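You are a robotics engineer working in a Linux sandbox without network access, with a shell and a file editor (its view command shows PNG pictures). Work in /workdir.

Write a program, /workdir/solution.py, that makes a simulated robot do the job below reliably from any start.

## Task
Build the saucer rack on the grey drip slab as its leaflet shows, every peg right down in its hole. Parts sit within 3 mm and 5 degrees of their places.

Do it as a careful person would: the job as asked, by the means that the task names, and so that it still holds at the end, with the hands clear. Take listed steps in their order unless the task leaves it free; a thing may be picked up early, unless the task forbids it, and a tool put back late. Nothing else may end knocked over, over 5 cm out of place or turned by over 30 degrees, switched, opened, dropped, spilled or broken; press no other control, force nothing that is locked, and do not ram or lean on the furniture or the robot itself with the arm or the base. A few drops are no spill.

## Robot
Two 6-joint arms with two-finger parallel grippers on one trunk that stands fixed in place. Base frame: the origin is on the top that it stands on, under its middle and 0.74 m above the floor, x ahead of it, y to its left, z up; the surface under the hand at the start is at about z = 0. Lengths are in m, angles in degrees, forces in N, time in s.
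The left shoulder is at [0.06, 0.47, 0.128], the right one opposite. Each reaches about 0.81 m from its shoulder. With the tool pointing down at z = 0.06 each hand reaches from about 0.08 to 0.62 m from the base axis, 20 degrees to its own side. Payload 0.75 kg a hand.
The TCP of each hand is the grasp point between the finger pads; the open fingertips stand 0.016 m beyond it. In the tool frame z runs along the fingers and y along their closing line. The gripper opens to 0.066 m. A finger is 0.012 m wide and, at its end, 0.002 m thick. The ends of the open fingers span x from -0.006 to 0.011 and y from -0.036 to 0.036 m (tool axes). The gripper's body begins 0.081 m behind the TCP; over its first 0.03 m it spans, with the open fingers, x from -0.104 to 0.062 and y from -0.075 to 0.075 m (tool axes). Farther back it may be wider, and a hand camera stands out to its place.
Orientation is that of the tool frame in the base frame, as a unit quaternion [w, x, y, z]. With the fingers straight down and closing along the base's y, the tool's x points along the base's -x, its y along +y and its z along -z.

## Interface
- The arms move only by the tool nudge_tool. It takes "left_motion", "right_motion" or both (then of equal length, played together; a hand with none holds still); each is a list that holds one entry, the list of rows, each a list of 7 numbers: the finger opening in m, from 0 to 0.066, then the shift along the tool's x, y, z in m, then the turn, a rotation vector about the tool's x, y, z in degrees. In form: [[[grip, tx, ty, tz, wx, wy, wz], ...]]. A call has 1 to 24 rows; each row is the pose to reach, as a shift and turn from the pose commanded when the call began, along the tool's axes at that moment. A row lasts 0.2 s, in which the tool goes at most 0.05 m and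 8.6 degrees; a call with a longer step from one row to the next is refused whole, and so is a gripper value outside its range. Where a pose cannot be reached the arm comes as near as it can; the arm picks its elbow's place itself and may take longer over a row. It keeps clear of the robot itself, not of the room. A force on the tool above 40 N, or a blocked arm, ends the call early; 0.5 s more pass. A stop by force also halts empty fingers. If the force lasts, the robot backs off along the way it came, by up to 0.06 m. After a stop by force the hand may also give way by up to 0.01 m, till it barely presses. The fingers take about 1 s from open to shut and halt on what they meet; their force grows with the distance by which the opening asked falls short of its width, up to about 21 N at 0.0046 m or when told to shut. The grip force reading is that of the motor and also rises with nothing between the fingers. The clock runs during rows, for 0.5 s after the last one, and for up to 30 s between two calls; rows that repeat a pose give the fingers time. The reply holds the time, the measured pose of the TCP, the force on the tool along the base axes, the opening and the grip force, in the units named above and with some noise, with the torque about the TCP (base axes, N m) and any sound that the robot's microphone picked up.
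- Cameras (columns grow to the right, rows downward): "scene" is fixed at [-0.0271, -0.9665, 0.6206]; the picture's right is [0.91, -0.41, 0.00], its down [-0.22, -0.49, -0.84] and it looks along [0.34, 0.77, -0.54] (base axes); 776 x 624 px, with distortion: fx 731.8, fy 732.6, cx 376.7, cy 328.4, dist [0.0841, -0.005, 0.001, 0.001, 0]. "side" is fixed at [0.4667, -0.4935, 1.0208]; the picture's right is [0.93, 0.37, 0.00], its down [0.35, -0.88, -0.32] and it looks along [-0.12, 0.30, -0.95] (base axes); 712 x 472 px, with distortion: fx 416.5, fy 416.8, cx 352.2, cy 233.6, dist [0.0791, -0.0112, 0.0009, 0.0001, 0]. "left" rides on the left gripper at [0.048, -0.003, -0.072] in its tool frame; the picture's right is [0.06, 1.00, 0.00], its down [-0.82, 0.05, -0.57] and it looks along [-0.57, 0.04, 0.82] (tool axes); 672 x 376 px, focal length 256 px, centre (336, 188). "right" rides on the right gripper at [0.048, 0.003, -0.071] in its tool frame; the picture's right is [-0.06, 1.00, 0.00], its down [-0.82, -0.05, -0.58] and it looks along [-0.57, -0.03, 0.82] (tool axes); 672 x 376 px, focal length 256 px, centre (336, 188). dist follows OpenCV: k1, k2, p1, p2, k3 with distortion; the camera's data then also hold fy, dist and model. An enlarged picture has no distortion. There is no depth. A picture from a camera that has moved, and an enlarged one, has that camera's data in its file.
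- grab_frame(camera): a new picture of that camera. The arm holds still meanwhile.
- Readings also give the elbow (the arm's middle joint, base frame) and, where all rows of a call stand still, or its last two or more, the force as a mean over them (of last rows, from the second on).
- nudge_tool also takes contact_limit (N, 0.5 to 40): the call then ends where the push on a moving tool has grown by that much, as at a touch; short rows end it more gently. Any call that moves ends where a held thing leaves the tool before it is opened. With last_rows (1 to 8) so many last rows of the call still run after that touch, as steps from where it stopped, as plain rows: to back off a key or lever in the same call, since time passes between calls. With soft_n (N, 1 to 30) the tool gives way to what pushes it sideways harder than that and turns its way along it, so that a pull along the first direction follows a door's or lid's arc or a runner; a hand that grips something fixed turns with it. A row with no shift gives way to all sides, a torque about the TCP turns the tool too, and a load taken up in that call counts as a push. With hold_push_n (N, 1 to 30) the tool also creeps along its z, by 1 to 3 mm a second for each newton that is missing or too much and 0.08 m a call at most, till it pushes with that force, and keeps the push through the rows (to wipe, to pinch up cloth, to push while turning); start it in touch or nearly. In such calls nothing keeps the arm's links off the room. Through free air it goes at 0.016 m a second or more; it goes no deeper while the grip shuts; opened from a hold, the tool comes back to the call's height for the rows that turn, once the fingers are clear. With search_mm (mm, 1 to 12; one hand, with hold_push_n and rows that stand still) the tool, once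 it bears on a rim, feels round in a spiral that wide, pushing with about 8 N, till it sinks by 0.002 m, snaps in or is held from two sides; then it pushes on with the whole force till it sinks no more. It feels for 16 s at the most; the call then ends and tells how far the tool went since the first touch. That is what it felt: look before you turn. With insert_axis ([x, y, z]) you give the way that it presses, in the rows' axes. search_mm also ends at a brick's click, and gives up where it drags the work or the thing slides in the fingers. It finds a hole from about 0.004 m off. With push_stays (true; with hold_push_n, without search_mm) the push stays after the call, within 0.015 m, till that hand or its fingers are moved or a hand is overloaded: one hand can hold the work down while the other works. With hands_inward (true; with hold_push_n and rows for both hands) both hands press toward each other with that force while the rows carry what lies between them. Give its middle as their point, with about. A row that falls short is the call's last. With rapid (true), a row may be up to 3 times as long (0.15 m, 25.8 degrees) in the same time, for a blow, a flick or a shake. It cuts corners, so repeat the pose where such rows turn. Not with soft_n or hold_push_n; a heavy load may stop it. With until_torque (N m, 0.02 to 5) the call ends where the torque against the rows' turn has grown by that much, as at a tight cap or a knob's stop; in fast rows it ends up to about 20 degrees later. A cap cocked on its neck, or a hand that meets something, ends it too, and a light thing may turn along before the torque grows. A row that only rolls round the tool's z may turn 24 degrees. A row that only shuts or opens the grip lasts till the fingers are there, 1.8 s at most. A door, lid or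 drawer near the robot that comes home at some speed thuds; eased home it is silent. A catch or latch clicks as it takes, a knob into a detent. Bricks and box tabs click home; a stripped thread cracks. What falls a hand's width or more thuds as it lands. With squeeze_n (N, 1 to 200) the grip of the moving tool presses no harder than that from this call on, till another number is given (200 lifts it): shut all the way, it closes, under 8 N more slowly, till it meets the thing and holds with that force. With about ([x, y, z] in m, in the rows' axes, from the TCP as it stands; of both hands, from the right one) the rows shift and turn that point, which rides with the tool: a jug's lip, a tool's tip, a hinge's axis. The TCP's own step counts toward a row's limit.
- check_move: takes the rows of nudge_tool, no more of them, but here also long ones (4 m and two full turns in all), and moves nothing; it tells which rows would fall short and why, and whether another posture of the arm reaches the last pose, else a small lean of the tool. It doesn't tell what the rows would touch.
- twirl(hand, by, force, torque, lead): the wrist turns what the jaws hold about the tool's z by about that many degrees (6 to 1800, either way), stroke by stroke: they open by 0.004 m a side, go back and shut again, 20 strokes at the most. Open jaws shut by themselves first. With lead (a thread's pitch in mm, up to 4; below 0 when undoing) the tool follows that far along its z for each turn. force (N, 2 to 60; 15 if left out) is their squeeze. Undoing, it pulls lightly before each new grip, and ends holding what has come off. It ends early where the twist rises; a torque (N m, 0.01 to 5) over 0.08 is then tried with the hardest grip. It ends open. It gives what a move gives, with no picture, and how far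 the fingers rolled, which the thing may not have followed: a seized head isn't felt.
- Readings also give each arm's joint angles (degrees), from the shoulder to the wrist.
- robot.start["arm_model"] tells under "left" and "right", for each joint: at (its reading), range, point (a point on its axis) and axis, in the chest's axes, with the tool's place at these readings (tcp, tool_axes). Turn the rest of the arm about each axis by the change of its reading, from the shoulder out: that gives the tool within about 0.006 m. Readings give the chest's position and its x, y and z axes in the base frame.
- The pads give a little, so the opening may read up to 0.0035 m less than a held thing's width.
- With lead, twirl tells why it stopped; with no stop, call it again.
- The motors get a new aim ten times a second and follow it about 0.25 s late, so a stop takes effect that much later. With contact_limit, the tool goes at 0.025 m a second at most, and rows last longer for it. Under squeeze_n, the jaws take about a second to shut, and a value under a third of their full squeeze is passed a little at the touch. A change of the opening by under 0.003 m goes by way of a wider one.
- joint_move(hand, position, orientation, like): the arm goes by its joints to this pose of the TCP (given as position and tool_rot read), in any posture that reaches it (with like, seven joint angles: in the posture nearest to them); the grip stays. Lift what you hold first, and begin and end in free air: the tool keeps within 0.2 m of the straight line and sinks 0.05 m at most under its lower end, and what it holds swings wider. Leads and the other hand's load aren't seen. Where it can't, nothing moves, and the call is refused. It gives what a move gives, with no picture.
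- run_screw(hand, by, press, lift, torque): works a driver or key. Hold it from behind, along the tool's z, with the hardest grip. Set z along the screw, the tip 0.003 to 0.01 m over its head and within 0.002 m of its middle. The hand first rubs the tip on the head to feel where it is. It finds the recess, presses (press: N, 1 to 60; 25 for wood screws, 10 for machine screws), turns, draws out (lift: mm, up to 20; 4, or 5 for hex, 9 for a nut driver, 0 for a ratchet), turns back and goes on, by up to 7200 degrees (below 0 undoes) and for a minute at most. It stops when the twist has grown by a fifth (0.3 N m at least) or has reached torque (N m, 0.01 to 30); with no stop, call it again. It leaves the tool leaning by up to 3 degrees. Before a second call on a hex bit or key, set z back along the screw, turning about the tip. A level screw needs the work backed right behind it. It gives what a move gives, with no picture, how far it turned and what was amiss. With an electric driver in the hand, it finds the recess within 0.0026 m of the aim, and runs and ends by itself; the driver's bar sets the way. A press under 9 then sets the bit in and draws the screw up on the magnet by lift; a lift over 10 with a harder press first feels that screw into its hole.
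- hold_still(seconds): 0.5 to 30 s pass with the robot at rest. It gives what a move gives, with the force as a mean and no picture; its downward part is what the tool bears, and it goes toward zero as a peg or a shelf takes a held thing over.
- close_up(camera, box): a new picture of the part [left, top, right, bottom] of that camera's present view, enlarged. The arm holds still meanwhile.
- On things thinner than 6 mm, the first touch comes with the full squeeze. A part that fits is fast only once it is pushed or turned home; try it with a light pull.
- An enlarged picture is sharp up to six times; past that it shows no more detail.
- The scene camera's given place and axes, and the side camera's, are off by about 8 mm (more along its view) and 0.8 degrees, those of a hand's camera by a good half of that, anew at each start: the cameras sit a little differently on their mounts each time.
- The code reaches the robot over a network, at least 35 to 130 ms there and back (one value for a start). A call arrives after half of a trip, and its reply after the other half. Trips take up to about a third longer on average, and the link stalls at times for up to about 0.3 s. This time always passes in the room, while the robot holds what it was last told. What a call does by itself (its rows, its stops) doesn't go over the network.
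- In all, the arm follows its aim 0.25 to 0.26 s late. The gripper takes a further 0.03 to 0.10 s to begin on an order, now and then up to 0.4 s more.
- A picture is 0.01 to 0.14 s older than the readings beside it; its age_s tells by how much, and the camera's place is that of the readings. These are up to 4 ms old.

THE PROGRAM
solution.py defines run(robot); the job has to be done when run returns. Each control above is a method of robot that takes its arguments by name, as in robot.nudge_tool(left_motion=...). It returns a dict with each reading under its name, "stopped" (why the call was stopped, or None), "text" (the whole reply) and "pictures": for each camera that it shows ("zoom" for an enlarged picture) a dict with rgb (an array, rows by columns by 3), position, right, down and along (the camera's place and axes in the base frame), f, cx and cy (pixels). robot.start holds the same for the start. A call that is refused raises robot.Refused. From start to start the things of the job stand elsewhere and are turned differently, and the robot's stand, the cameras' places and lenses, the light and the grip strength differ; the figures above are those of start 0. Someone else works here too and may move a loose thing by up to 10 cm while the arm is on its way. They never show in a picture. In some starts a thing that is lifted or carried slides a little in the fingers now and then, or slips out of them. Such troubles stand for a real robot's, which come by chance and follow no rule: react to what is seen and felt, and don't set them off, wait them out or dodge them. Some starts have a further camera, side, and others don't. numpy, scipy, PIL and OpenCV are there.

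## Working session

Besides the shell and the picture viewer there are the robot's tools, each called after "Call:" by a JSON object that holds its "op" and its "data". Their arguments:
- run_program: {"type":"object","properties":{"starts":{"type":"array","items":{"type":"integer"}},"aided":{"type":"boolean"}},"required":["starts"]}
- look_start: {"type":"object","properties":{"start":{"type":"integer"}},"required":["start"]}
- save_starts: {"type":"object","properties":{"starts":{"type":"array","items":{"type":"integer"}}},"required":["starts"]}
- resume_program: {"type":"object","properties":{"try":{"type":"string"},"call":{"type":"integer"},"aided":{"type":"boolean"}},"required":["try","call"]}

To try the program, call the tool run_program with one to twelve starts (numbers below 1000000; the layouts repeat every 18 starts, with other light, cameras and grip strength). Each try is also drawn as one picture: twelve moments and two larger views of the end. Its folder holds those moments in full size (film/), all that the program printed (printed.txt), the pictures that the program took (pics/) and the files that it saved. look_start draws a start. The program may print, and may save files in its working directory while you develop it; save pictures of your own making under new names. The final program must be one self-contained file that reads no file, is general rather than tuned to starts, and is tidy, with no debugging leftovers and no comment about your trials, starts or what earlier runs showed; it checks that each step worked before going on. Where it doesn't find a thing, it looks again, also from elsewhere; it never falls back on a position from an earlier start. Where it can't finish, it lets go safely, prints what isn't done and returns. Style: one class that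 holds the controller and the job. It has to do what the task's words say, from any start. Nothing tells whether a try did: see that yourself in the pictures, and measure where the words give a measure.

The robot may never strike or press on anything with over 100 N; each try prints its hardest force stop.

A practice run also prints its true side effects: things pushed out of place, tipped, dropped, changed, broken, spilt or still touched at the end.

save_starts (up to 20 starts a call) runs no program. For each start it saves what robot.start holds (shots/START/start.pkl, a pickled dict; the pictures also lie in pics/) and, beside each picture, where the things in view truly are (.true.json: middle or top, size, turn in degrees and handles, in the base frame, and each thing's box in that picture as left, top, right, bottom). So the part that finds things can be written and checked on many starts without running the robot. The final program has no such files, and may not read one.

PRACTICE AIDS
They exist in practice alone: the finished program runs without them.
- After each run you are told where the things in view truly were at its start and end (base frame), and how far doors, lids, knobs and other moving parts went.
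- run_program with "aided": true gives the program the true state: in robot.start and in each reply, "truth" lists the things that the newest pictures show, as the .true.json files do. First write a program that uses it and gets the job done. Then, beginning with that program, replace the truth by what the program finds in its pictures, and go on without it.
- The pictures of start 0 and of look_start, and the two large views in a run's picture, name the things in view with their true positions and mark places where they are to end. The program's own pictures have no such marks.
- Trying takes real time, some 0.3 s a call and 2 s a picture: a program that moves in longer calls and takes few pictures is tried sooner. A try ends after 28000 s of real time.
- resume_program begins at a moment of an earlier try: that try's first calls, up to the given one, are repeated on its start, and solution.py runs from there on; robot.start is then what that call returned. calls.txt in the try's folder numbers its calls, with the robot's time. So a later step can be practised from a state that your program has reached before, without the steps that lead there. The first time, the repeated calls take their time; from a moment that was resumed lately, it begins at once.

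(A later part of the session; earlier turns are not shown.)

```bash
cd /workdir && cat src/a_base.py src/b_class.py
```

```text
"""Builds the saucer rack: rails, short pegs, tall pegs, handle bars, teaspoon holder.

The hand camera's pictures are matched with edge models of the parts. One Kalman filter holds the
poses of all parts and the calibration of the arms, so every move is planned in the true frame.
Poses are 4 x 4 matrices, lengths are in metres and angles in radians.
"""
from contextlib import suppress
from functools import cache
from itertools import combinations, islice
from operator import itemgetter
from types import SimpleNamespace as Record

import cv2
import numpy as np
from scipy import ndimage
from scipy.spatial import ConvexHull
from scipy.spatial.transform import Rotation

MM = 0.001
DEG = np.pi / 180
UP = np.array([0.0, 0.0, 1.0])

# Kinds of edge: outlines of wood, of the slab and of the peg holder, rims of holes, outlines of wood
# in the hand's shadow and of the fingers. BARE is the colour of the empty table.
WOOD, SLATE, TEAL, HOLE, SHADED, DARK, BARE = range(7)
# By how many pixels each kind of edge seems to lie outside its true place, and how sharp it is.
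EDGE_BIAS = np.array([-0.2, -0.2, -0.45, -0.23, -0.1])
EDGE_WIDTH = np.array([0.5, 1.2, 0.8, 0.5, 0.5]) * MM
# What one picture cannot tell about a part: shift, turn and a common offset of its edges in pixels.
MODEL_ERROR = np.array([0.1 * MM] * 3 + [0.05 * DEG] * 3 + [0.25])

# The rack, in the slab's frame (x towards the ring). A part's origin is the middle of its underside.
SLAB_TOP = 12 * MM
RAIL_X, RAIL_Y = -36 * MM, 40 * MM
RING_X = 116 * MM
SHORT_HOLES = (-40 * MM, 0.0, 40 * MM)
TALL_HOLES = (-80 * MM, 80 * MM)
SHOULDER = 100 * MM
HOLDER_HOLES = [(44 * MM * i, 22 * MM * j, 6 * MM) for i in range(-2, 3) for j in (-1, 1)]
# Where a part takes the foot or the hole of the next one.
SOCKETS = {"rail": [(x, 0, 0) for x in SHORT_HOLES + TALL_HOLES], "tall peg": [(0, 0, SHOULDER)]}
COUNTS = {"holder": 1, "rail": 2, "cup": 1, "bar": 2, "tall peg": 4, "short peg": 6}

# boxes: (low corner, high corner); rods: (x, y, foot, top, radius, chamfer below, chamfer above);
# holes: (x, z, radius); all in mm.
SHAPES = {
    "slab": Record(edge=SLATE, boxes=[((-157.75, -61.65, 2.3), (157.75, 61.65, 10.05))], rods=[], holes=[]),
    "pins": Record(edge=WOOD, boxes=[], holes=[],
                   rods=[(x, y, 12, 26, 4, 0, 1.1) for x in (-139, 67) for y in (-40, 40)]),
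    "holder": Record(edge=TEAL, boxes=[((-106, -39.9, 0), (106, 39.9, 21.8))], rods=[], holes=[]),
    "rail": Record(edge=WOOD, boxes=[((-114, -11.05, 0), (114, 11.05, 17.85))], rods=[],
                   holes=[(x, 17.85, 5.45) for x in (-80, -40, 0, 40, 80)]
                   + [(x, 17.85, 4.65) for x in (-103, 103)]),
    "bar": Record(edge=WOOD, boxes=[((-53.9, -8.85, 0.2), (53.9, 8.85, 11.8))], rods=[],
                  holes=[(x, 12, 4) for x in (-40, 40)]),
    "short peg": Record(edge=WOOD, boxes=[], holes=[], rods=[(0, 0, 0, 70, 5, 1.4, 1.4)]),
    "tall peg": Record(edge=WOOD, boxes=[], holes=[],
                       rods=[(0, 0, 0, 100, 5, 1.4, 0.5), (0, 0, 100, 112, 3.15, 0, 1.25)]),
    "cup": Record(edge=WOOD, boxes=[], holes=[(0, 80, 23.8)], rods=[(0, 0, 0, 80, 27, 0.5, 1.0)]),
}

# The hand in the tool frame, in mm. For a finger, y counts outwards from its gripping face.
OPEN = 0.066
FINGER_EDGES = [((7.15, 2.83, 16), (12.0, 11.8, -6.5), (1, 1, 0)),
                ((7.15, -0.08, 16), (-2.4, -0.11, 16), (0, -1, 1)),
                ((-2.4, -0.11, 16), (-15.8, 3.63, -20.8), (-1, -1, 0))]
FINGER_HULLS = [
    [(7.2, 0, 16), (7.2, 2.9, 16), (-2.4, 0, 16), (-2.4, 2.9, 16), (16, 4, -25), (16, 19.2, -25),
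     (-19.2, 4.5, -30), (-19.2, 21, -30)],
    [(16, 4, -25), (16, 22, -25), (22, 5, -33), (22, 24, -33), (27, 6, -42), (27, 26, -42),
     (25, 7, -55), (25, 26, -55), (-19.2, 4.5, -30), (-19.2, 22, -30), (-32, 7, -60), (-32, 26, -60)]]
HAND_BOXES = [((-34, -58, -82), (22, 58, -58)), ((-36, -76, -130), (22, 76, -76)),
              ((-108, -26, -165), (-30, 26, -80)), ((20, -13, -94), (66, 16, -62)),
              ((-38, -38, -235), (38, 38, -130))]
PAD = np.array([2, 0, 11]) * MM
CAMERA_SPOT = np.array([48, 0, -71]) * MM

# How the parts are handled, in mm. width: between the fingers; depth: how far a part sinks onto its
# seat; feet: the holes or the foot that must meet it; points: where to hold it; core: a line inside
# it; aside: where the hand stops beside its seat to look, along the tool's x and y.
HANDLING = {
    "rail": Record(width=22, depth=14, feet=(-103, 103), aside=(0, 0), core=((-100, 0, 14), (100, 0, 14)),
                   points=[(x, 0, 9) for x in (0, 20, -20, 45, -45)]),
    "short peg": Record(width=10, depth=18, feet=(0,), aside=(-15, 0), core=((0, 0, 25), (0, 0, 60)),
                        points=[(0, 0, 56), (0, 0, 63), (0, 0, 46)]),
    "tall peg": Record(width=10, depth=18, feet=(0,), aside=(-15, 0), core=((0, 0, 78), (0, 0, 100)),
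                       points=[(0, 0, 78), (0, 0, 92), (0, 0, 60)]),
    "bar": Record(width=18, depth=12, feet=(-40, 40), aside=(0, 55), core=((-30, 0, 6), (30, 0, 6)),
                  points=[(x, 0, 7.5) for x in (0, 15, -15)]),
    "cup": Record(width=54, depth=6, feet=(0,), aside=(0, 0), core=((0, 0, 30), (0, 0, 70)),
                  points=[(0, 0, 62), (0, 0, 50)]),
}
PITCHES = np.array([0, 10, -10, 18, -18, 25, -25, 32, 38, -35, 45, -45, 55, -55, 65, 90]) * DEG
# How a part enters its seat: the point that is centred (0 is its first foot, 1 its last), and the
# heights of its feet in mm before and after that. A bar takes one tip first, since tips can give way.
LEVEL_ENTRY = [(0.5, 3, -6)]
BAR_ENTRY = [(0, (3, 10), (-4, 3)), (1, (-4, 3), -5)]
# Sideways offsets in mm for one attempt after the other to find a seat.
OFFSETS = [(0, 0), (0, 0), (0, 0), (-0.8, 0), (0.8, 0), (0, -0.8), (0, 0.8)]
# The cost of a grip above which a part is first moved to a better place.
AWKWARD = 6.0
# How many steps the job may take in all, and how many of them may fail in a row.
MOST_STEPS, MOST_SETBACKS = 60, 9

# The elbow's angle below which an arm is too stretched to steer.
LEAST_BEND = 24 * DEG
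# How far each joint trails its aim through friction, before it is learnt, and the play of the tool.
DEAD_BAND = np.array([0.27, 0.55, 0.45, 0.13, 0.08, 0.25]) * DEG
BASE_ERROR = np.array([3 * MM, 3 * MM, 2 * MM] + [0.6 * DEG] * 3)
JOINT_ERROR = np.array([1.5, 1.2, 1.2, 4, 4, 4]) * DEG
ARM_PLAY = np.array([0.4 * MM] * 3 + [0.12 * DEG] * 3)

# Standard deviations of a part's pose: found on the table, sitting in a seat, and added at each step.
ON_TABLE = np.array([5 * MM, 5 * MM, 0.05 * MM, 0.02 * DEG, 0.02 * DEG, 3 * DEG])
SEATED = np.array([0.6 * MM, 0.6 * MM, 0.15 * MM, 0.1 * DEG, 0.1 * DEG, 0.4 * DEG])
DRIFT = np.array([0.15 * MM, 0.15 * MM, 0.03 * MM, 0.02 * DEG, 0.02 * DEG, 0.05 * DEG])
# The same for a held part, in the tool's axes: just gripped, bent by a load, after a slip, and else.
GRIPPED = np.array([0.7 * MM, 0.6 * MM, 0.7 * MM, 1.0 * DEG, 1.2 * DEG, 0.7 * DEG])
BENT = np.array([0.7 * MM, 0.7 * MM, 0.7 * MM, 2.0 * DEG, 2.0 * DEG, 0.7 * DEG])
SLIPPED = np.array([1.2 * MM, 0.3 * MM, 1.5 * MM, 0.4 * DEG, 1.5 * DEG, 0.3 * DEG])
CREEP = np.array([0.15 * MM, 0.1 * MM, 0.4 * MM, 0.15 * DEG, 0.4 * DEG, 0.1 * DEG])

# Where a hand looks from: x, y, z, then yaw and pitch in degrees. The second round of the search
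# looks from other sides and farther out.
SEARCH = [[(0.24, -0.21, 0.31, 0, 3), (0.22, -0.05, 0.28, 20, 12), (0.33, -0.04, 0.27, 60, 20),
           (0.28, -0.15, 0.27, 90, 10), (0.22, -0.30, 0.28, 90, 0), (0.38, -0.14, 0.27, 0, 15),
           (0.38, -0.30, 0.30, 0, 12), (0.42, -0.48, 0.30, 0, 10), (0.27, -0.33, 0.30, -90, 0),
           (0.27, -0.47, 0.30, 0, 0), (0.17, -0.22, 0.30, 0, -15)],
          [(0.27, -0.24, 0.27, 0, 0), (0.16, -0.10, 0.28, 90, 10), (0.15, 0.0, 0.27, 60, 25),
           (0.28, 0.0, 0.26, 75, 28), (0.38, -0.08, 0.26, 45, 25), (0.40, -0.22, 0.27, 70, 10),
           (0.43, -0.36, 0.29, -30, 10), (0.36, -0.50, 0.29, -60, 10), (0.24, -0.55, 0.30, -60, 0),
           (0.22, -0.34, 0.27, -70, -5), (0.18, -0.26, 0.27, 110, 0), (0.33, -0.20, 0.25, -60, 0)]]
LEFT_VIEWS = [(0.24, 0.10, 0.27, -90, 12), (0.20, 0.06, 0.25, -45, 10), (0.36, 0.10, 0.25, -110, 10),
              (0.30, 0.10, 0.22, -20, 15)]
INSPECTION = [(-0.03, 0.0, 0.22, 0, 5), (0.0, 0.06, 0.22, -90, 5), (0.0, -0.06, 0.22, 90, 5)]

# The part of the table that is searched, as a grid of points.
CELL = 2 * MM
CELLS = np.moveaxis(np.mgrid[0:0.72:CELL, -0.7:0.3:CELL, 0:1], 0, -1)[:, :, 0]


# ---------------------------------------------------------------- poses

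def turn(vector):
    """The rotation matrix of a rotation vector."""
    return cv2.Rodrigues(np.asarray(vector, float))[0]


def nearest_rotation(matrix):
    return Rotation.from_matrix(matrix).as_matrix()


def pose(position=(0, 0, 0), rotation=None):
    result = np.eye(4)
    result[:3, 3] = position
    if rotation is not None:
        result[:3, :3] = rotation
    return result


def flat(x, y, z=0.0, yaw=0.0):
    """An upright pose."""
    return pose((x, y, z), turn(yaw * UP))


def inverse(frame):
    return pose(-frame[:3, :3].T @ frame[:3, 3], frame[:3, :3].T)


def apply(frame, points):
    return np.asarray(points) @ frame[:3, :3].T + frame[:3, 3]


def shifted(frame, shift):
    return pose(frame[:3, 3] + shift, frame[:3, :3])


def from_step(step):
    """The pose given by a shift and a rotation vector."""
    return pose(step[:3], turn(step[3:]))


def to_step(frame):
    return np.r_[frame[:3, 3], Rotation.from_matrix(frame[:3, :3]).as_rotvec()]


def adjoint(frame):
    """Turns a small step in a frame's own axes into a shift of the world's origin and a turn."""
    result = np.kron(np.eye(2), frame[:3, :3])
    result[:3, 3:] = np.cross(frame[:3, 3], frame[:3, :3].T).T
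    return result


def between(start, end, share):
    return start @ from_step(share * to_step(inverse(start) @ end))


def apart(first, second):
    """The distance and the angle between two poses."""
    step = to_step(inverse(first) @ second)
    return np.linalg.norm(step[:3]), np.linalg.norm(step[3:])


def heading(frame):
    return np.arctan2(frame[1, 0], frame[0, 0])


def lean_of(frame):
    return np.arccos(np.clip(frame[2, 2], -1, 1))


def pointing_down(yaw, pitch=0.0, roll=0.0):
    """A tool orientation. The camera looks towards yaw; a positive pitch swings the fingers that way."""
    return turn(yaw * UP) @ np.diag([-1.0, 1.0, -1.0]) @ turn([0, -pitch, 0]) @ turn([roll, 0, 0])


def spread(shift, angle):
    """Six standard deviations from shifts in mm and angles in degrees (each one value or three)."""
    return np.r_[np.broadcast_to(shift, 3) * MM, np.broadcast_to(angle, 3) * DEG]


# ---------------------------------------------------------------- kinematics

def forward(arm, joints):
    """The tool's pose relative to the shoulder, and the direction and a point of each joint axis."""
    links = (0 * UP, arm.upper, 0 * UP, arm.fore * UP, 0 * UP, arm.hand * UP)
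    rotation, point, axes, points = np.eye(3), np.zeros(3), [], []
    for angle, axis, link in zip(joints, np.eye(3)[[2, 1, 1, 2, 1, 2]], links):
        axes.append(rotation @ axis)
        points.append(point)
        rotation = rotation @ turn(angle * axis)
        point = point + rotation @ link
    return pose(point, rotation), np.array(axes), np.array(points)


def backward(arm, tool):
    """The elbow-up joint angles for a tool pose relative to the shoulder; stretched if too far."""
    wrist = tool[:3, 3] - arm.hand * tool[:3, 2]
    upper, span = np.linalg.norm(arm.upper), np.linalg.norm(wrist)
    cosine = (span ** 2 - upper ** 2 - arm.fore ** 2) / (2 * upper * arm.fore)
    bend, crank = np.arccos(np.clip(cosine, -1, 1)), np.arctan2(arm.upper[0], arm.upper[2])
    waist = np.arctan2(wrist[1], wrist[0])
    shoulder = (np.arctan2(np.hypot(wrist[0], wrist[1]), wrist[2]) - crank
                - np.arctan2(arm.fore * np.sin(bend), upper + arm.fore * np.cos(bend)))
    rest = (turn(waist * UP) @ turn([0, shoulder + bend + crank, 0])).T @ tool[:3, :3]
    return np.array([waist, shoulder, bend + crank, np.arctan2(rest[1, 2], rest[0, 2]),
                     np.arccos(np.clip(rest[2, 2], -1, 1)), np.arctan2(rest[2, 1], -rest[2, 0])])


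def row_lengths(path, tool_of):
    """The length of each step of a joint path, as a share of the longest row that the robot takes."""
    tools = [tool_of(joints) for joints in path]
    return np.array([np.max(np.divide(apart(a, b), (0.048, 8.3 * DEG))) for a, b in zip(tools, tools[1:])])


def paced(path, tool_of, speed):
    """Joint positions along a path, one for each row, easing in and out. Speed 1 is nearly the top."""
    along = np.r_[0, np.cumsum(row_lengths(path, tool_of) + 1e-9)]
    rows = np.arange(int(along[-1] / (0.85 * speed)) + 3) + 1
    steps = np.minimum(np.minimum(rows / 2, rows[::-1] / 3), 1)
    marks = np.cumsum(steps) / steps.sum() * along[-1]
    return np.transpose([np.interp(marks, along, column) for column in np.transpose(path)])


def within_row_limits(path, tool_of):
    """The path after its first point, with steps that are too long for a row split up."""
    return [point for a, b, length in zip(path, path[1:], row_lengths(path, tool_of))
            for point in np.linspace(a, b, int(length) + 2)[1:]]


# ---------------------------------------------------------------- shapes

@cache
def bounds(kind):
    """The low and the high corner of a box around a part."""
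    shape = SHAPES[kind]
    corners = [corner for box in shape.boxes for corner in box]
    for x, y, foot, top, radius, _, _ in shape.rods:
        corners += [(x - radius, y - radius, foot), (x + radius, y + radius, top)]
    return np.min(corners, 0) * MM, np.max(corners, 0) * MM


def box_outline(eye, low, high, kind, step):
    """Samples (points, tangents, outward directions, kinds) on the outline of a box seen from eye."""
    corners, pieces = np.array([low, high]), []
    for along in range(3):
        b, c = (along + 1) % 3, (along + 2) % 3
        count = max(2, int((high[along] - low[along]) / step))
        for i, j in ((0, 0), (0, 1), (1, 0), (1, 1)):
            out = np.zeros(3)
            out[b], out[c] = 2 * i - 1, 2 * j - 1
            if ((eye[b] - corners[i, b]) * out[b] > 0) == ((eye[c] - corners[j, c]) * out[c] > 0):
                continue
            points = np.zeros((count, 3))
            points[:, along] = np.linspace(low[along] + 3 * MM, high[along] - 3 * MM, count)
            points[:, b], points[:, c] = corners[i, b], corners[j, c]
            pieces.append((points, np.tile(np.eye(3)[along], (count, 1)), np.tile(out, (count, 1)),
                           np.full(count, kind)))
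    return pieces


def circle(centre, radius, count, kind):
    angles = (np.arange(count) + 0.5) * 2 * np.pi / count
    out = np.c_[np.cos(angles), np.sin(angles), np.zeros(count)]
    return centre + radius * out, np.cross(UP, out), out, np.full(count, kind)


def rod_outline(eye, rod, step):
    """Samples on the outline of an upright wooden rod with chamfered ends."""
< truncated lines 310-660 >
...np.concatenate(planes), starts=np.cumsum([0] + [len(rows) for rows in planes[:-1]]),
                  points=np.concatenate([apply(frame, piece.points) for frame, pieces in placed
                                         for piece in pieces]))


def nearest(body, points):
    """A lower bound for the distance of points from a body; negative for a point inside it."""
    heights = body.planes[:, :3] @ points.T + body.planes[:, 3:]
    return np.maximum.reduceat(heights, body.starts).min(initial=np.inf)


def clearance(hand, tool, room):
    """The gap between a body that rides on the tool and the room, at a pose of the tool."""
    own, others = apply(tool, hand.points), apply(inverse(tool), room.points)
    close = ((others > hand.points.min(0) - 0.03) & (others < hand.points.max(0) + 0.03)).all(1)
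    lowest = own[np.argsort(own[:, 2])[:250]]
    return min(nearest(hand, others[close]), nearest(room, lowest), lowest[0, 2] + 4 * MM)


# ---------------------------------------------------------------- grips

def opening(kind):
    return min((HANDLING[kind].width + 12) * MM, OPEN)


def feet_of(kind):
    return np.outer(HANDLING[kind].feet, (MM, 0, 0))


@cache
def twins(kind, with_flips=False):
    """The turns that leave a part looking the same: about its upright axis, or also end over end."""
    turns = [flat(0, 0, 0, yaw) for yaw in np.arange(0, 360, 180 if SHAPES[kind].boxes else 15) * DEG]
    if with_flips and kind in ("rail", "bar", "short peg"):
        flip = from_step([0, 0, sum(bounds(kind))[2], np.pi, 0, 0])
        turns += [flip @ twin for twin in turns]
    return turns


@cache
def holds(kind):
    """The tool's possible poses in a part's frame, with their costs, cheapest first."""
    result = []
    for rank, point in enumerate(np.array(HANDLING[kind].points) * MM):
        for pitch in PITCHES:
            hold = pose(point - pointing_down(0, pitch) @ PAD, pointing_down(0, pitch))
            cost = 0.3 * rank + 2 * abs(pitch)
            if "peg" in kind:
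                foot = inverse(hold)[:3, 3] - CAMERA_SPOT
                cost += 3 * (pitch < 0) + 3 * (np.arctan2(-foot[0], foot[2]) < 4 * DEG)
            result.append((cost, hold))
    return sorted(result, key=lambda pair: pair[0])


def lowest_point(place, kind):
    return min(apply(place, piece.points)[:, 2].min() for piece in part_solids(kind))


def above_floor(tool, place, kind):
    """A tool pose, raised so that the fingertips stay above whatever a part at this place lies on."""
    tips = apply(tool, np.array(FINGER_HULLS[0][:4]) * MM)[:, 2].min()
    return shifted(tool, max(0, lowest_point(place, kind) + 1.5 * MM - tips) * UP)


def new_seat(kind, parent, local, depth, facing=None):
    """A place for a part. Where there is a choice, the fingers close across the facing direction."""
    return Record(kind=kind, parent=parent, local=local, depth=depth * MM, facing=facing)


def leaflet_steps():
    """The kind and the place on the slab of each part, in the order of the leaflet."""
    sides = (RAIL_Y, -RAIL_Y)
    steps = [("rail", flat(RAIL_X, y, SLAB_TOP)) for y in sides]
    for kind, holes in (("short peg", SHORT_HOLES), ("tall peg", TALL_HOLES)):
        steps += [(kind, flat(RAIL_X + x, y, SLAB_TOP)) for y in sides for x in holes]
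    steps += [("bar", flat(RAIL_X + x, 0, SLAB_TOP + SHOULDER, 90 * DEG)) for x in TALL_HOLES]
    return steps + [("cup", flat(RING_X, 0, SLAB_TOP))]
# ---------------------------------------------------------------- the robot and the job

class RackBuilder:
    """Holds the arms, the estimate of the scene and the steps of the job."""

    def __init__(self, robot):
        self.robot = robot
        self.covariance = np.zeros((0, 0))
        self.frames, self.parts, self.seats, self.cards = [], [], [], []
        self.setbacks, self.avoided, self.tried = 0, [], []
        self.slab, self.unfound, self.bare = None, None, np.zeros(CELLS.shape[:2])
        self.right, self.left = self.new_arm("right"), self.new_arm("left")

    # ------------------------------------------------------------ the estimate

    def new_slot(self, deviation):
        size = len(self.covariance)
        self.covariance = np.pad(self.covariance, (0, 6))
        self.covariance[size:, size:] = np.diag(deviation ** 2)
        return slice(size, size + 6)

    def new_frame(self, parent, local, deviation, **fields):
        """A frame of the estimate. Its pose is that of its parent, times link, times local."""
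        frame = Record(slot=self.new_slot(deviation), parent=parent, link=np.eye(4), local=local, **fields)
        self.frames.append(frame)
        return frame

    def new_part(self, kind, parent, local, deviation):
        part = self.new_frame(parent, local, deviation, kind=kind)
        self.parts.append(part)
        return part

    def forget(self, part):
        """Drops a part from the estimate, with all that stands in it."""
        self.parts = [other for other in self.parts if other is not part and other.parent is not part]

    def known(self, kind):
        return [part for part in self.parts if part.kind == kind]

    def missing(self):
        return [kind for kind, count in COUNTS.items() for _ in range(count - len(self.known(kind)))]

    def attach(self, frame, parent, local, deviation, about=None):
        """Gives a frame a new parent and forgets what was known about it."""
        frame.parent, frame.local = parent, local
        self.covariance[frame.slot] = self.covariance[:, frame.slot] = 0
        self.loosen(frame, deviation, about)

    def loosen(self, frame, deviation, about=None):
        """Adds doubt about a frame's pose, in its own axes or in those of a pose in its parent."""
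        spreads = adjoint(np.eye(4) if about is None else inverse(frame.local) @ about) * deviation
        self.covariance[frame.slot, frame.slot] += spreads @ spreads.T

    def where(self, frame):
        return np.eye(4) if frame is None else self.where(frame.parent) @ frame.link @ frame.local

    def twists(self, frame):
        """How a frame moves in the world (shift of the origin, turn) with each entry of the state."""
        if frame is None:
            return np.zeros((6, len(self.covariance)))
        result = self.twists(frame.parent)
        result[:, frame.slot] = adjoint(self.where(frame))
        if frame is self.right or frame is self.left:
            _, axes, points = forward(frame, frame.joints + frame.offsets)
            result[:, frame.offset_slot] = (adjoint(frame.parent.local)
                                            @ np.c_[np.cross(points, axes), axes].T)
        return result

    def amend(self, step):
        for frame in self.frames:
            frame.local = frame.local @ from_step(step[frame.slot])
        for arm in (self.right, self.left):
            arm.offsets = arm.offsets + step[arm.offset_slot]
            arm.link = forward(arm, arm.joints + arm.offsets)[0]

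    def set_joints(self, arm, joints):
        """Takes a joint reading. The arm's local pose is its play, which fades as the arm moves."""
        kept = np.exp(-np.linalg.norm(joints - arm.joints) / (40 * DEG))
        arm.local = from_step(kept * to_step(arm.local))
        self.covariance[arm.slot] *= kept
        self.covariance[:, arm.slot] *= kept
        self.loosen(arm, np.sqrt(1 - kept ** 2) * ARM_PLAY)
        arm.joints, arm.link = joints, forward(arm, joints + arm.offsets)[0]

    def new_arm(self, name):
        start = self.robot.start
        model = start["arm_model"][name]
        points = np.array(model["point"])
        shoulder, upper = points[1] + start["chest position"], points[3] - points[1]
        crank = np.arctan2(upper @ np.cross(model["axis"][1], UP), upper[2]) - model["at"][1] * DEG
        base = self.new_frame(None, pose(shoulder), BASE_ERROR)
        arm = self.new_frame(base, np.eye(4), ARM_PLAY, name=name, shoulder=shoulder, held=None, camera=None)
        arm.upper = np.linalg.norm(upper) * np.array([np.sin(crank), 0, np.cos(crank)])
        arm.fore, arm.hand = np.linalg.norm(points[5] - points[3]), np.linalg.norm(model["tcp"] - points[5])
        arm.limits = np.delete(model["range"], 2, 0) * DEG + [4 * DEG, -4 * DEG]
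        arm.limits[4, 0] = 12 * DEG
        arm.offsets, arm.offset_slot = np.zeros(6), self.new_slot(JOINT_ERROR)
        reading = pose(model["tcp"] + shoulder - points[1], nearest_rotation(np.transpose(model["tool_axes"])))
        arm.joints = backward(arm, shifted(reading, -shoulder))
        arm.link = forward(arm, arm.joints)[0]
        arm.given_mount = inverse(reading) @ camera_pose(start["pictures"][name])
        arm.gap, arm.grip = start[name + "_finger_gap"], OPEN
        arm.aim, arm.band = arm.joints.copy(), DEAD_BAND.copy()
        arm.doubt = np.array([np.diag([band, 0.3 * band]) ** 2 for band in DEAD_BAND])
        return arm

    def tool_at(self, arm, joints):
        """The true tool pose at these joint readings."""
        return arm.parent.local @ forward(arm, joints + arm.offsets)[0] @ arm.local

    def joints_for(self, arm, tool):
        """The joint readings at which the tool truly has this pose, or None where it is out of reach."""
        joints = backward(arm, inverse(arm.parent.local) @ tool @ inverse(arm.local)) - arm.offsets
        usable = (joints > arm.limits[:, 0]).all() and (joints < arm.limits[:, 1]).all()
        return joints if usable and joints[2] > LEAST_BEND else None

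    # ------------------------------------------------------------ moving an arm

    def call(self, control, **arguments):
        try:
            return getattr(self.robot, control)(**arguments)
        except self.robot.Refused as refusal:
            raise RuntimeError(f"{control} was refused: {refusal}") from refusal

    def take_reading(self, arm, reply):
        w, x, y, z = reply[arm.name + "_tool_rot"]
        tool = pose(reply[arm.name + "_position"] - arm.shoulder, Rotation.from_quat([x, y, z, w]).as_matrix())
        self.set_joints(arm, backward(arm, tool))
        arm.gap = reply[arm.name + "_finger_gap"]

    def send(self, arm, aims, grips=None, **options):
        """Plays one row for each aim of the joints. Raises RuntimeError if the call is cut short."""
        grips = [arm.grip] * len(aims) if grips is None else grips
        for first in range(0, len(aims), 24):
            origin, rows = inverse(forward(arm, arm.aim)[0]), []
            for aim, grip in zip(aims[first:first + 24], grips[first:first + 24]):
                step = to_step(origin @ forward(arm, aim)[0])
                rows.append([float(grip), *step[:3].tolist(), *(step[3:] / DEG).tolist()])
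            reply = self.call("nudge_tool", **{arm.name + "_motion": [rows]}, **options)
            arm.aim, arm.grip = aim, grip
            self.take_reading(arm, reply)
            if reply["stopped"] or "out of reach" in reply["text"]:
                arm.aim = arm.joints.copy()
                arm.doubt[:, 0, 0] = (1.5 * DEG) ** 2
                raise RuntimeError(f"the {arm.name} arm was stopped: {reply['stopped'] or 'out of reach'}")
            if arm.held and not arm.grip and not self.holds_it(arm, arm.held):
                raise RuntimeError(f"the {arm.held.kind} has left the fingers")
        return reply

    def holds_it(self, arm, part):
        return -4.5 < arm.gap / MM - HANDLING[part.kind].width < 2

    def follow(self, arm, legs, speed=1.0, free=True, **options):
        """Moves along legs of joint positions, with each joint's aim ahead by its band of friction."""
        def tool_of(joints):
            return forward(arm, joints)[0]

        start = reached = arm.joints
        aims, way = [], np.zeros(6)
        for leg in legs:
            for point in paced([reached, *leg], tool_of, speed):
                moving = np.abs(point - reached) > 0.04 * DEG
                way, reached = np.where(moving, np.sign(point - reached), way), np.where(moving, point, reached)
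                aims += [reached + way * arm.band] if aims else [start + way * arm.band, reached + way * arm.band]
        reply = self.send(arm, within_row_limits([arm.aim, *aims, aims[-1]], tool_of), **options)
        change = 0.01 * np.linalg.norm(reached - start)
        arm.doubt += np.diag([change + 0.04 * DEG, 0.3 * change + 0.01 * DEG]) ** 2
        if free:
            if reply[arm.name + "_wrist_force"][2] > 10 and (self.where(arm) - self.tool_at(arm, reached))[2, 3] > 0.006:
                raise RuntimeError(f"the {arm.name} hand has met something on its way down")
            self.learn_friction(arm, way, 0.1 * DEG + 0.15 * np.linalg.norm(aims[-1] - aims[-2]))
        return reply

    def learn_friction(self, arm, way, scatter):
        """Refines each joint's aim and band from how far it trails the aim after a free move."""
        arm.aim = arm.aim.copy()
        for joint in np.flatnonzero(way):
            slope, doubt = np.array([1.0, way[joint]]), arm.doubt[joint]
            gain = doubt @ slope / (slope @ doubt @ slope + scatter ** 2)
            surprise = arm.aim[joint] - arm.joints[joint] - way[joint] * arm.band[joint]
            arm.aim[joint] -= gain[0] * surprise
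            arm.band[joint] = max(arm.band[joint] + gain[1] * surprise, 0)
            arm.doubt[joint] = doubt - np.outer(gain, slope @ doubt)

    def straight(self, arm, start, goal):
        """The joint positions along a straight line of the tool, or None if one is out of reach."""
        distance, angle = apart(start, goal)
        count = 1 + int(distance / (8 * MM) + angle / (5 * DEG))
        path = [self.leaning_into_reach(arm, between(start, goal, (k + 1) / count)) for k in range(count)]
        return None if any(joints is None for joints in path) else path

    def go_straight(self, arm, goal, speed=0.5, free=True, **options):
        path = self.straight(arm, self.where(arm), goal)
        if path is None:
            raise RuntimeError(f"the {arm.name} hand cannot reach its goal")
        return self.follow(arm, [path], speed, free, **options)

    def unfold(self, arm, goal):
        """Takes a stretched arm to a pose by its joints, since the tool cannot be steered from there."""
        joints = self.joints_for(arm, goal)
        tool = shifted(forward(arm, joints)[0], arm.shoulder)
        x, y, z, w = Rotation.from_matrix(tool[:3, :3]).as_quat().tolist()
        self.take_reading(arm, self.call("joint_move", hand=arm.name, position=tool[:3, 3].tolist(),
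                                         orientation=[w, x, y, z], like=[0, 0, 0, 90, 0, 90, 0]))
        arm.aim = joints

    def set_grip(self, arm, opening):
        """Opens or shuts the fingers while the joints rest in the middle of their bands."""
        relax = within_row_limits([arm.aim, arm.joints], lambda joints: forward(arm, joints)[0])
        return self.send(arm, [*relax, *[arm.joints] * 3], [arm.grip] * len(relax) + [opening] * 3)
```

```bash
cd /workdir && sed -n 305,665p src/a_base.py
```

```text
    return centre + radius * out, np.cross(UP, out), out, np.full(count, kind)


def rod_outline(eye, rod, step):
    """Samples on the outline of an upright wooden rod with chamfered ends."""
    x, y, foot, top, radius, below, above = rod
    towards, pieces = eye[:2] - (x, y), []
    distance = np.linalg.norm(towards)
    if distance > 1.05 * radius:
        count = max(2, int((top - foot) / step))
        heights = foot + below + (np.arange(count) + 0.5) / count * (top - foot - below - above)
        for side in (-1, 1):
            angle = np.arctan2(towards[1], towards[0]) + side * np.arccos(radius / distance)
            out = np.array([np.cos(angle), np.sin(angle), 0.0])
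            pieces.append((np.array([x, y, 0]) + radius * out + heights[:, None] * UP,
                           np.tile(UP, (count, 1)), np.tile(out, (count, 1)), np.full(count, WOOD)))
    count = max(16, int(4 * np.pi * radius / step))
    for height, chamfer, way in ((foot, below, -1), (top, above, 1)):
        rims = [(radius, height - way * chamfer, (1, 0), (1, way)),
                (radius - chamfer, height, (1, way), (0, way))]
        for size, z, face_a, face_b in rims:
            points, tangents, out, kinds = circle(np.array([x, y, z]), size, count, WOOD)
            sight = np.c_[((eye - points) * out).sum(1), (eye - points)[:, 2]]
            keep = (sight @ face_a > 0) != (sight @ face_b > 0)
            out = out * (face_a[0] + face_b[0]) + (face_a[1] + face_b[1]) * UP
            pieces.append((points[keep], tangents[keep], out[keep], kinds[keep]))
    return pieces


def outline(kind, eye, step):
    """All edge samples of a part seen from eye, in the part's frame."""
    shape, pieces = SHAPES[kind], []
    for low, high in shape.boxes:
        pieces += box_outline(eye, np.array(low) * MM, np.array(high) * MM, shape.edge, 1.5 * step)
    for rod in shape.rods:
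        pieces += rod_outline(eye, np.array(rod) * MM, step)
    for x, z, radius in shape.holes:
        if eye[2] > z * MM + 0.3 * np.hypot(eye[0] - x * MM, eye[1]):
            count = int(np.clip(8 * radius * MM / step, 8, 24))
            pieces.append(circle(np.array([x, 0, z]) * MM, radius * MM, count, HOLE))
    return [np.concatenate(column) for column in zip(*pieces)]


def entry(kind, eye, rays, shrink=0.3 * MM):
    """For each ray eye + t * ray, the t at which it enters the part, or infinity."""
    shape, first = SHAPES[kind], np.full(len(rays), np.inf)
    rays = np.where(np.abs(rays) < 1e-9, 1e-9, rays)
    for low, high in shape.boxes:
        a, b = (np.array(low) * MM + shrink - eye) / rays, (np.array(high) * MM - shrink - eye) / rays
        near, far = np.minimum(a, b).max(1), np.maximum(a, b).min(1)
        first = np.where((near < far) & (far > 0), np.minimum(first, near), first)
    for rod in shape.rods:
        x, y, foot, top, radius, below, above = np.array(rod) * MM
        offset = eye[:2] - (x, y)
        a, b = (rays[:, :2] ** 2).sum(1), rays[:, :2] @ offset
        square = b * b - a * (offset @ offset - (radius - shrink) ** 2)
        root = np.sqrt(np.maximum(square, 0))
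        low = (foot + (max(shrink, below) if below else 0) - eye[2]) / rays[:, 2]
        high = (top - max(shrink, above) - eye[2]) / rays[:, 2]
        near = np.maximum((-b - root) / a, np.minimum(low, high))
        far = np.minimum((-b + root) / a, np.maximum(low, high))
        first = np.where((square > 0) & (near < far) & (far > 0), np.minimum(first, near), first)
    return first


def finger_points(points, gap, side):
    return (np.array(points) * MM + [0, gap / 2, 0]) * [1, side, 1]


# ---------------------------------------------------------------- pictures

def table_white(rgb):
    """The colour of the white table top, taken from the bright quarter of a picture."""
    pixels = rgb.reshape(-1, 3)[::5].astype(float)
    brightness = pixels.sum(1)
    return np.median(pixels[brightness >= np.percentile(brightness, 75)], 0)


def camera_pose(picture):
    axes = np.array([picture["right"], picture["down"], picture["along"]]).T
    return pose(picture["position"], nearest_rotation(axes))


def make_view(picture, white):
    """A picture as three channels: warmth (red less blue), greenness and brightness."""
    rgb = cv2.GaussianBlur(picture["rgb"].astype(np.float32), (0, 0), 0.7) / np.float32(white)
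    channels = np.dstack([rgb[..., 0] - rgb[..., 2], rgb[..., 1] - rgb[..., 0], rgb.mean(2)])
    return Record(channels=channels, masks={}, focal=picture["f"], size=np.array(rgb.shape[1::-1]),
                  centre=np.array([picture["cx"], picture["cy"]]) - 0.5)


def colour_mask(view, colour):
    """Where a view shows wood, the slab's grey, the holder's teal or the bare table."""
    warm, green, light = np.moveaxis(view.channels, 2, 0)
    if colour == WOOD:
        return (warm > np.clip(light - 0.2, 0.06, 0.25) * light) & (green + 0.85 * warm > -0.01)
    if colour == SLATE:
        return (warm < -0.07 * light) & (warm > -0.35 * light) & (light > 0.27) & (green < 0.06)
    if colour == TEAL:
        return (green > 0.12 * light) & (warm < 0.1 * light) & (-warm < 1.4 * green)
    contrast = cv2.morphologyEx(light, cv2.MORPH_GRADIENT, np.ones((5, 5), np.uint8))
    return (light > 0.6) & (np.abs(warm) < 0.07) & (np.abs(green) < 0.05) & (contrast < 0.1)


def project(view, points):
    return view.centre + view.focal * points[..., :2] / np.maximum(points[..., 2:], MM)


def sample(image, pixels):
    pixels = pixels.astype(np.float32)
    return cv2.remap(image, pixels[..., 0], pixels[..., 1], cv2.INTER_LINEAR,
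                     borderMode=cv2.BORDER_REPLICATE)


def edge_normals(view, points, tangents, outward):
    """The pixels of edge samples given in the camera frame, and their outward normals."""
    pixels = project(view, points)
    normals = (project(view, points + 1e-4 * tangents) - pixels)[:, ::-1] * [1, -1]
    normals /= np.linalg.norm(normals, axis=1, keepdims=True) + 1e-12
    way = (normals * (project(view, points + 1e-4 * outward) - pixels)).sum(1)
    return pixels, normals * np.where(way < 0, -1, 1)[:, None]


def pixel_slopes(view, points, normals):
    """How far a sample moves along its normal for each metre that it moves in the camera frame."""
    depth = points[:, 2:]
    return view.focal / depth * np.c_[normals, -(normals * points[:, :2]).sum(1) / depth[:, 0]]


def find_edges(view, pixels, normals, kinds, reach):
    """Along each normal: the offset of the best edge of its kind, and its strength from 0 to 1."""
    half = int(np.ceil(np.max(reach))) + 4
    steps = np.arange(-half, half + 1.0)
    kinds, reach = kinds[:, None], np.reshape(reach, (-1, 1))
    aside = normals[:, ::-1] * [1, -1] * np.select([kinds == SLATE, kinds == HOLE], [3.0, 0.4], 1.0)
    lines = pixels[:, None] + steps[:, None] * normals[:, None]
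    warm, green, light = np.moveaxis(
        sum(sample(view.channels, lines + k * aside[:, None]) for k in (-1, 0, 1)) / 3, 2, 0)
    cases = [kinds == WOOD, kinds == SLATE, kinds == TEAL]
    signal = np.select(cases, [warm / 0.1, -warm / 0.06, green / 0.07], -light / 0.12)
    fall = signal[:, 2:-4] - signal[:, 4:-2]
    fall = np.where(kinds == SLATE, (fall + signal[:, 1:-5] - signal[:, 5:-1]) / 2, fall)
    warmer = (warm[:, 2:-4] - warm[:, 4:-2]) / 0.1
    fall = np.maximum(fall, np.select([kinds == SHADED, kinds == HOLE], [warmer, -warmer], fall))
    hue_in, hue_out = (warm / light)[:, :-6], (warm / light)[:, 6:]
    light_in, light_out, green_in = light[:, :-6], light[:, 6:], green[:, :-6]
    likely = np.select(
        cases + [kinds == HOLE, kinds == SHADED],
        [(hue_in > 0.15) & (hue_out < 0.6 * hue_in),
         (hue_in < -0.06) & (hue_out > -0.07) & (hue_out < 0.12) & (light_in > 0.33) & (green_in < 0.06),
         (green_in > 0.12 * light_in) & (hue_out < 0.15),
         (hue_out > 0.2) | ((hue_out > 0.05) & (light_out < 0.4)),
         (light_in < 0.45) | (hue_in > 0.15)],
        (light_in < 0.5) & (hue_in < 0.1))
    steps = steps[3:-3]
    peak = np.zeros(fall.shape, bool)
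    peak[:, 1:-1] = (fall[:, 1:-1] >= fall[:, :-2]) & (fall[:, 1:-1] > fall[:, 2:])
    score = np.where(peak & likely & (fall > 0.25) & (np.abs(steps) <= reach + 0.5),
                     np.minimum(fall, 1.5 + 0.1 * fall) * np.exp(-0.5 * (steps / reach) ** 2), 0)
    rows, best = np.arange(len(pixels)), np.clip(score.argmax(1), 1, len(steps) - 2)
    a, b, c = fall[rows, best - 1], fall[rows, best], fall[rows, best + 1]
    offsets = steps[best] + np.clip(0.5 * (a - c) / np.minimum(a - 2 * b + c, -1e-6), -0.5, 0.5)
    return offsets, np.where(score[rows, best] > 0, np.minimum(b, 1.0), 0.0)


def silhouette(view, bodies):
    """The pixels that convex bodies cover, with a margin. Their corners are in the camera frame."""
    mask = np.zeros(view.size[::-1], np.uint8)
    for corners in bodies:
        pixels = np.clip(project(view, corners), -9e3, 9e3)
        cv2.fillConvexPoly(mask, cv2.convexHull(pixels.astype(np.int32)), 1)
    width = 2 * int(3 + view.focal / 130) + 1
    return cv2.dilate(mask, np.ones((width, width), np.uint8)) > 0


def in_sight(view, pixels, hidden):
    """Which pixels lie in the picture and outside a mask of hidden ones."""
    column, row = np.moveaxis(np.clip(np.rint(pixels), 0, view.size - 1).astype(int), -1, 0)
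    return ((pixels > 4) & (pixels < view.size - 5)).all(-1) & ~hidden[row, column]


def in_shadow(points, kinds):
    """The kinds of edge for samples on a held part, given in the tool's frame."""
    deep = (points[..., 2] < 8 * MM) & (np.linalg.norm(points, axis=-1) < 60 * MM)
    return np.where(deep & (kinds == WOOD), SHADED, kinds)


def find_slip(view, mount, kind, local, most_pivot):
    """The held part's pose after the slide and pivot that explain a view best, and what they gain."""
    seen = inverse(mount) @ local
    points, tangents, outward, kinds = outline(kind, inverse(seen)[:3, 3], np.ptp(bounds(kind), 0).max() / 50)
    normals = edge_normals(view, apply(seen, points), tangents @ seen[:3, :3].T, outward @ seen[:3, :3].T)[1]
    slides = np.mgrid[-6:7:2, 0:1, -24:25].reshape(3, -1).T * MM
    best, still = (-np.inf, None), 0
    for pivot in np.arange(-most_pivot, most_pivot + 1) * DEG:
        turned = pose(PAD) @ from_step([0, 0, 0, 0, pivot, 0]) @ pose(-PAD) @ local
        moved = apply(turned, points) + slides[:, None]
        ahead = apply(inverse(mount), moved)
        pixels, margin = project(view, ahead), normals * 0.8 * MM * view.focal / ahead[..., 2:]
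        inner, outer = sample(view.channels, pixels - margin), sample(view.channels, pixels + margin)
        warmer, darker = (inner - outer)[..., 0] / 0.12, (outer - inner)[..., 2] / 0.15
        role = in_shadow(moved, kinds)
        edge = np.where(role == WOOD, warmer, np.maximum(darker, np.where(role == HOLE, -warmer, warmer)))
        empty = (role != HOLE) & (inner[..., 2] > 0.45) & (inner[..., 0] < 0.08 * inner[..., 2])
        scores = (np.where(empty, -2, np.clip(edge, 0, 1) - 1) * in_sight(view, pixels, view.hidden)).sum(1)
        scores -= np.abs(slides / MM) @ (0.5, 0, 0.15) + 0.15 * abs(pivot) / DEG
        still = still if pivot else scores[len(slides) // 2]
        if scores.max() > best[0]:
            best = scores.max(), shifted(turned, slides[scores.argmax()])
    return best[1], best[0] - still


def fit_mount(view, given, gap):
    """The camera's true pose on the hand, from the fingers' outlines, and the share of them found."""
    pieces = []
    for side in (-1, 1):
        for (start, end, out), count in zip(FINGER_EDGES, (24, 8, 24)):
            start, end = finger_points([start, end], gap, side)
            margin = 2 * MM / np.linalg.norm(end - start)
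            pieces.append((np.linspace(start, end, 101)[np.linspace(100 * margin, 100 - 100 * margin,
                                                                    count).astype(int)],
                           np.tile(end - start, (count, 1)), np.tile(out, (count, 1)) * [1, side, 1]))
    points, tangents, outward = (np.concatenate(column) for column in zip(*pieces))

    def seen_from(mount):
        local = apply(inverse(mount), points)
        return (local, *edge_normals(view, local, tangents @ mount[:3, :3], outward @ mount[:3, :3]))

    local, _, normals = seen_from(given)
    shifts = np.mgrid[-12:13:1.5, -12:13:1.5, -15:16:3].reshape(3, -1).T * MM
    pixels = project(view, local - (shifts @ given[:3, :3])[:, None])
    light = np.clip(view.channels[..., 2], 0.3, 0.55)
    contrast = sum(sample(light, pixels + d * normals) - sample(light, pixels - d * normals) for d in (3, 6))
    step = np.r_[shifts[contrast.sum(1).argmax()] @ given[:3, :3], 0, 0, 0]
    for reach in (10, 7, 4, 3, 2, 2):
        local, pixels, normals = seen_from(given @ from_step(step))
        offsets, strength = find_edges(view, pixels, normals, np.full(len(pixels), DARK), reach)
        slopes = pixel_slopes(view, local, normals)
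        jacobian = -np.c_[slopes, np.cross(local, slopes)]
        weighted = jacobian.T * strength / (1 + (3 * offsets / reach) ** 2) / 0.3 ** 2
        prior = np.diag(spread(5, 0.35) ** -2.0)
        step += np.linalg.solve(weighted @ jacobian + prior, weighted @ offsets - prior @ step)
    return given @ from_step(step), np.mean((strength > 0) & (np.abs(offsets) < 1))


# ---------------------------------------------------------------- maps of the table

def beyond_footprint(kind, points):
    """How far points, given in a part's frame, lie outside the area that it stands on."""
    half = bounds(kind)[1][:2]
    if SHAPES[kind].boxes:
        return (np.abs(points[..., :2]) - half).max(-1)
    return np.linalg.norm(points[..., :2], axis=-1) - half[0]


def kernel_offsets(kind):
    """The offsets of the cells of a map that a part and its surroundings can cover."""
    size = int(np.linalg.norm(bounds(kind)[1][:2]) / CELL) + 6
    return np.moveaxis(np.mgrid[-size:size + 1, -size:size + 1], 0, -1) * CELL


def best_footprint(share, kind):
    """The place on a map that a part's footprint fits best, and the contrast with its surroundings."""
    offsets, best = kernel_offsets(kind), (-np.inf, None)
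    for yaw in np.arange(0, np.pi, 2.5 * DEG) if SHAPES[kind].boxes else [0.0]:
        beyond = beyond_footprint(kind, offsets @ turn(yaw * UP)[:2, :2])
        inner, ring = beyond < 0, (beyond > 3 * MM) & (beyond < 10 * MM)
        kernel = np.float32(inner / inner.sum() - 0.7 * ring / ring.sum())
        scores = cv2.filter2D(np.float32(share), -1, kernel, borderType=cv2.BORDER_CONSTANT)
        if scores.max() > best[0]:
            best = scores.max(), flat(*CELLS[np.unravel_index(scores.argmax(), scores.shape)][:2], 0, yaw)
    return best


def poses_along(points, kind):
    """The poses in which a part could lie along a heap of points."""
    middle = points.mean(0)
    axis = np.linalg.svd(points - middle, full_matrices=False)[2][0]
    middle = middle + axis * np.percentile((points - middle) @ axis, [2, 98]).mean()
    side = np.cross(UP + 1e-6, axis)
    side /= np.linalg.norm(side)
    lying = pose(middle, np.c_[axis, side, np.cross(axis, side)])
    turns = [(0, 0, 0), (90, 0, 0)] if SHAPES[kind].boxes else [(0, 90, 0), (0, -90, 0)]
    return [lying @ pose(rotation=turn(np.array(angles) * DEG)) @ pose(-np.mean(bounds(kind), 0))
            for angles in turns]


def triangulate(first, second):
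    """The points in the room where the features of two views agree."""
    pairs = cv2.BFMatcher().knnMatch(first.codes, second.codes, k=2)
    best = np.array([(a.queryIdx, a.trainIdx) for a, b in pairs if a.distance < 0.8 * b.distance], int)
    a, b = first.rays[best.reshape(-1, 2)[:, 0]], second.rays[best.reshape(-1, 2)[:, 1]]
    normal, baseline = np.cross(a, b), second.eye - first.eye
    sine = np.linalg.norm(normal, axis=1) + 1e-9
    depth = (np.cross(baseline, b) * normal).sum(1) / sine ** 2
    good = (sine > 0.15) & (np.abs(normal @ baseline) < 2.5 * MM * sine) & (depth > 0.1) & (depth < 0.7)
    return first.eye + a[good] * depth[good, None]


def leaning_card(points):
    """The corners of a solid around the leaning card that most of these points lie on, or None."""
    terms = np.c_[np.ones(len(points)), points[:, 1:]]
    trios = np.random.default_rng(0).integers(len(points), size=(400, 3))
    planes = (np.linalg.pinv(terms[trios]) @ points[trios, :1])[..., 0]
    near = (np.abs(planes @ terms.T - points[:, 0]) < 3 * MM) & (np.abs(planes[:, 2:] - 0.7) < 0.6)
    on_card = near[near.sum(1).argmax()]
    if on_card.sum() < 12:
        return None
    plane = np.linalg.lstsq(terms[on_card], points[on_card, 0], rcond=None)[0]
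    low, high = points[on_card].min(0) - 0.025, points[on_card].max(0) + 0.025
    return np.array([(x, y, z) for y in (low[1], high[1]) for z in (0, max(high[2], 0.2))
                     for x in (plane @ (1, y, z), high[0] + 0.2)])


# ---------------------------------------------------------------- solids

def solid(corners):
    """A convex solid as the planes of its faces and points along its edges."""
    hull = ConvexHull(corners)
    edges = {tuple(sorted(np.delete(face, k)))
             for index, face in enumerate(hull.simplices) for k in range(3)
             if hull.equations[index, :3] @ hull.equations[hull.neighbors[index, k], :3] < 0.999}
    points = [np.linspace(a, b, 2 + int(np.linalg.norm(b - a) / (8 * MM))) for a, b in hull.points[list(edges)]]
    return Record(planes=np.unique(hull.equations.round(5), axis=0),
                  points=np.unique(np.concatenate(points).round(5), axis=0))


def block(low, high):
    return [(x, y, z) for x in (low[0], high[0]) for y in (low[1], high[1]) for z in (low[2], high[2])]


def prism(x, y, foot, top, radius, sides=8):
    rim = circle(np.array([x, y, 0.0]), radius / np.cos(np.pi / sides), sides, WOOD)[0]
    return np.r_[rim + foot * UP, rim + top * UP]


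@cache
def part_solids(kind):
    shape = SHAPES[kind]
    corners = [block(*box) for box in shape.boxes]
    corners += [prism(*rod[:5], sides=16 if rod[4] > 10 else 8) for rod in shape.rods]
    if kind == "slab":
        corners = [block((-158, -62, 0), (158, 62, 12)), prism(RING_X / MM, 0, 12, 18, 32)]
    return [solid(np.array(points) * MM) for points in corners]


@cache
def hand_solids(gap_mm):
    return ([solid(finger_points(hull, gap_mm * MM, side)) for side in (-1, 1) for hull in FINGER_HULLS]
            + [solid(np.array(block(*box)) * MM) for box in HAND_BOXES])


def joined(placed):
    """One body made of (pose, solids) pairs."""
    planes = [piece.planes @ inverse(frame) for frame, pieces in placed for piece in pieces]
    return Record(planes=np.concatenate(planes), starts=np.cumsum([0] + [len(rows) for rows in planes[:-1]]),
                  points=np.concatenate([apply(frame, piece.points) for frame, pieces in placed
                                         for piece in pieces]))


def nearest(body, points):
```

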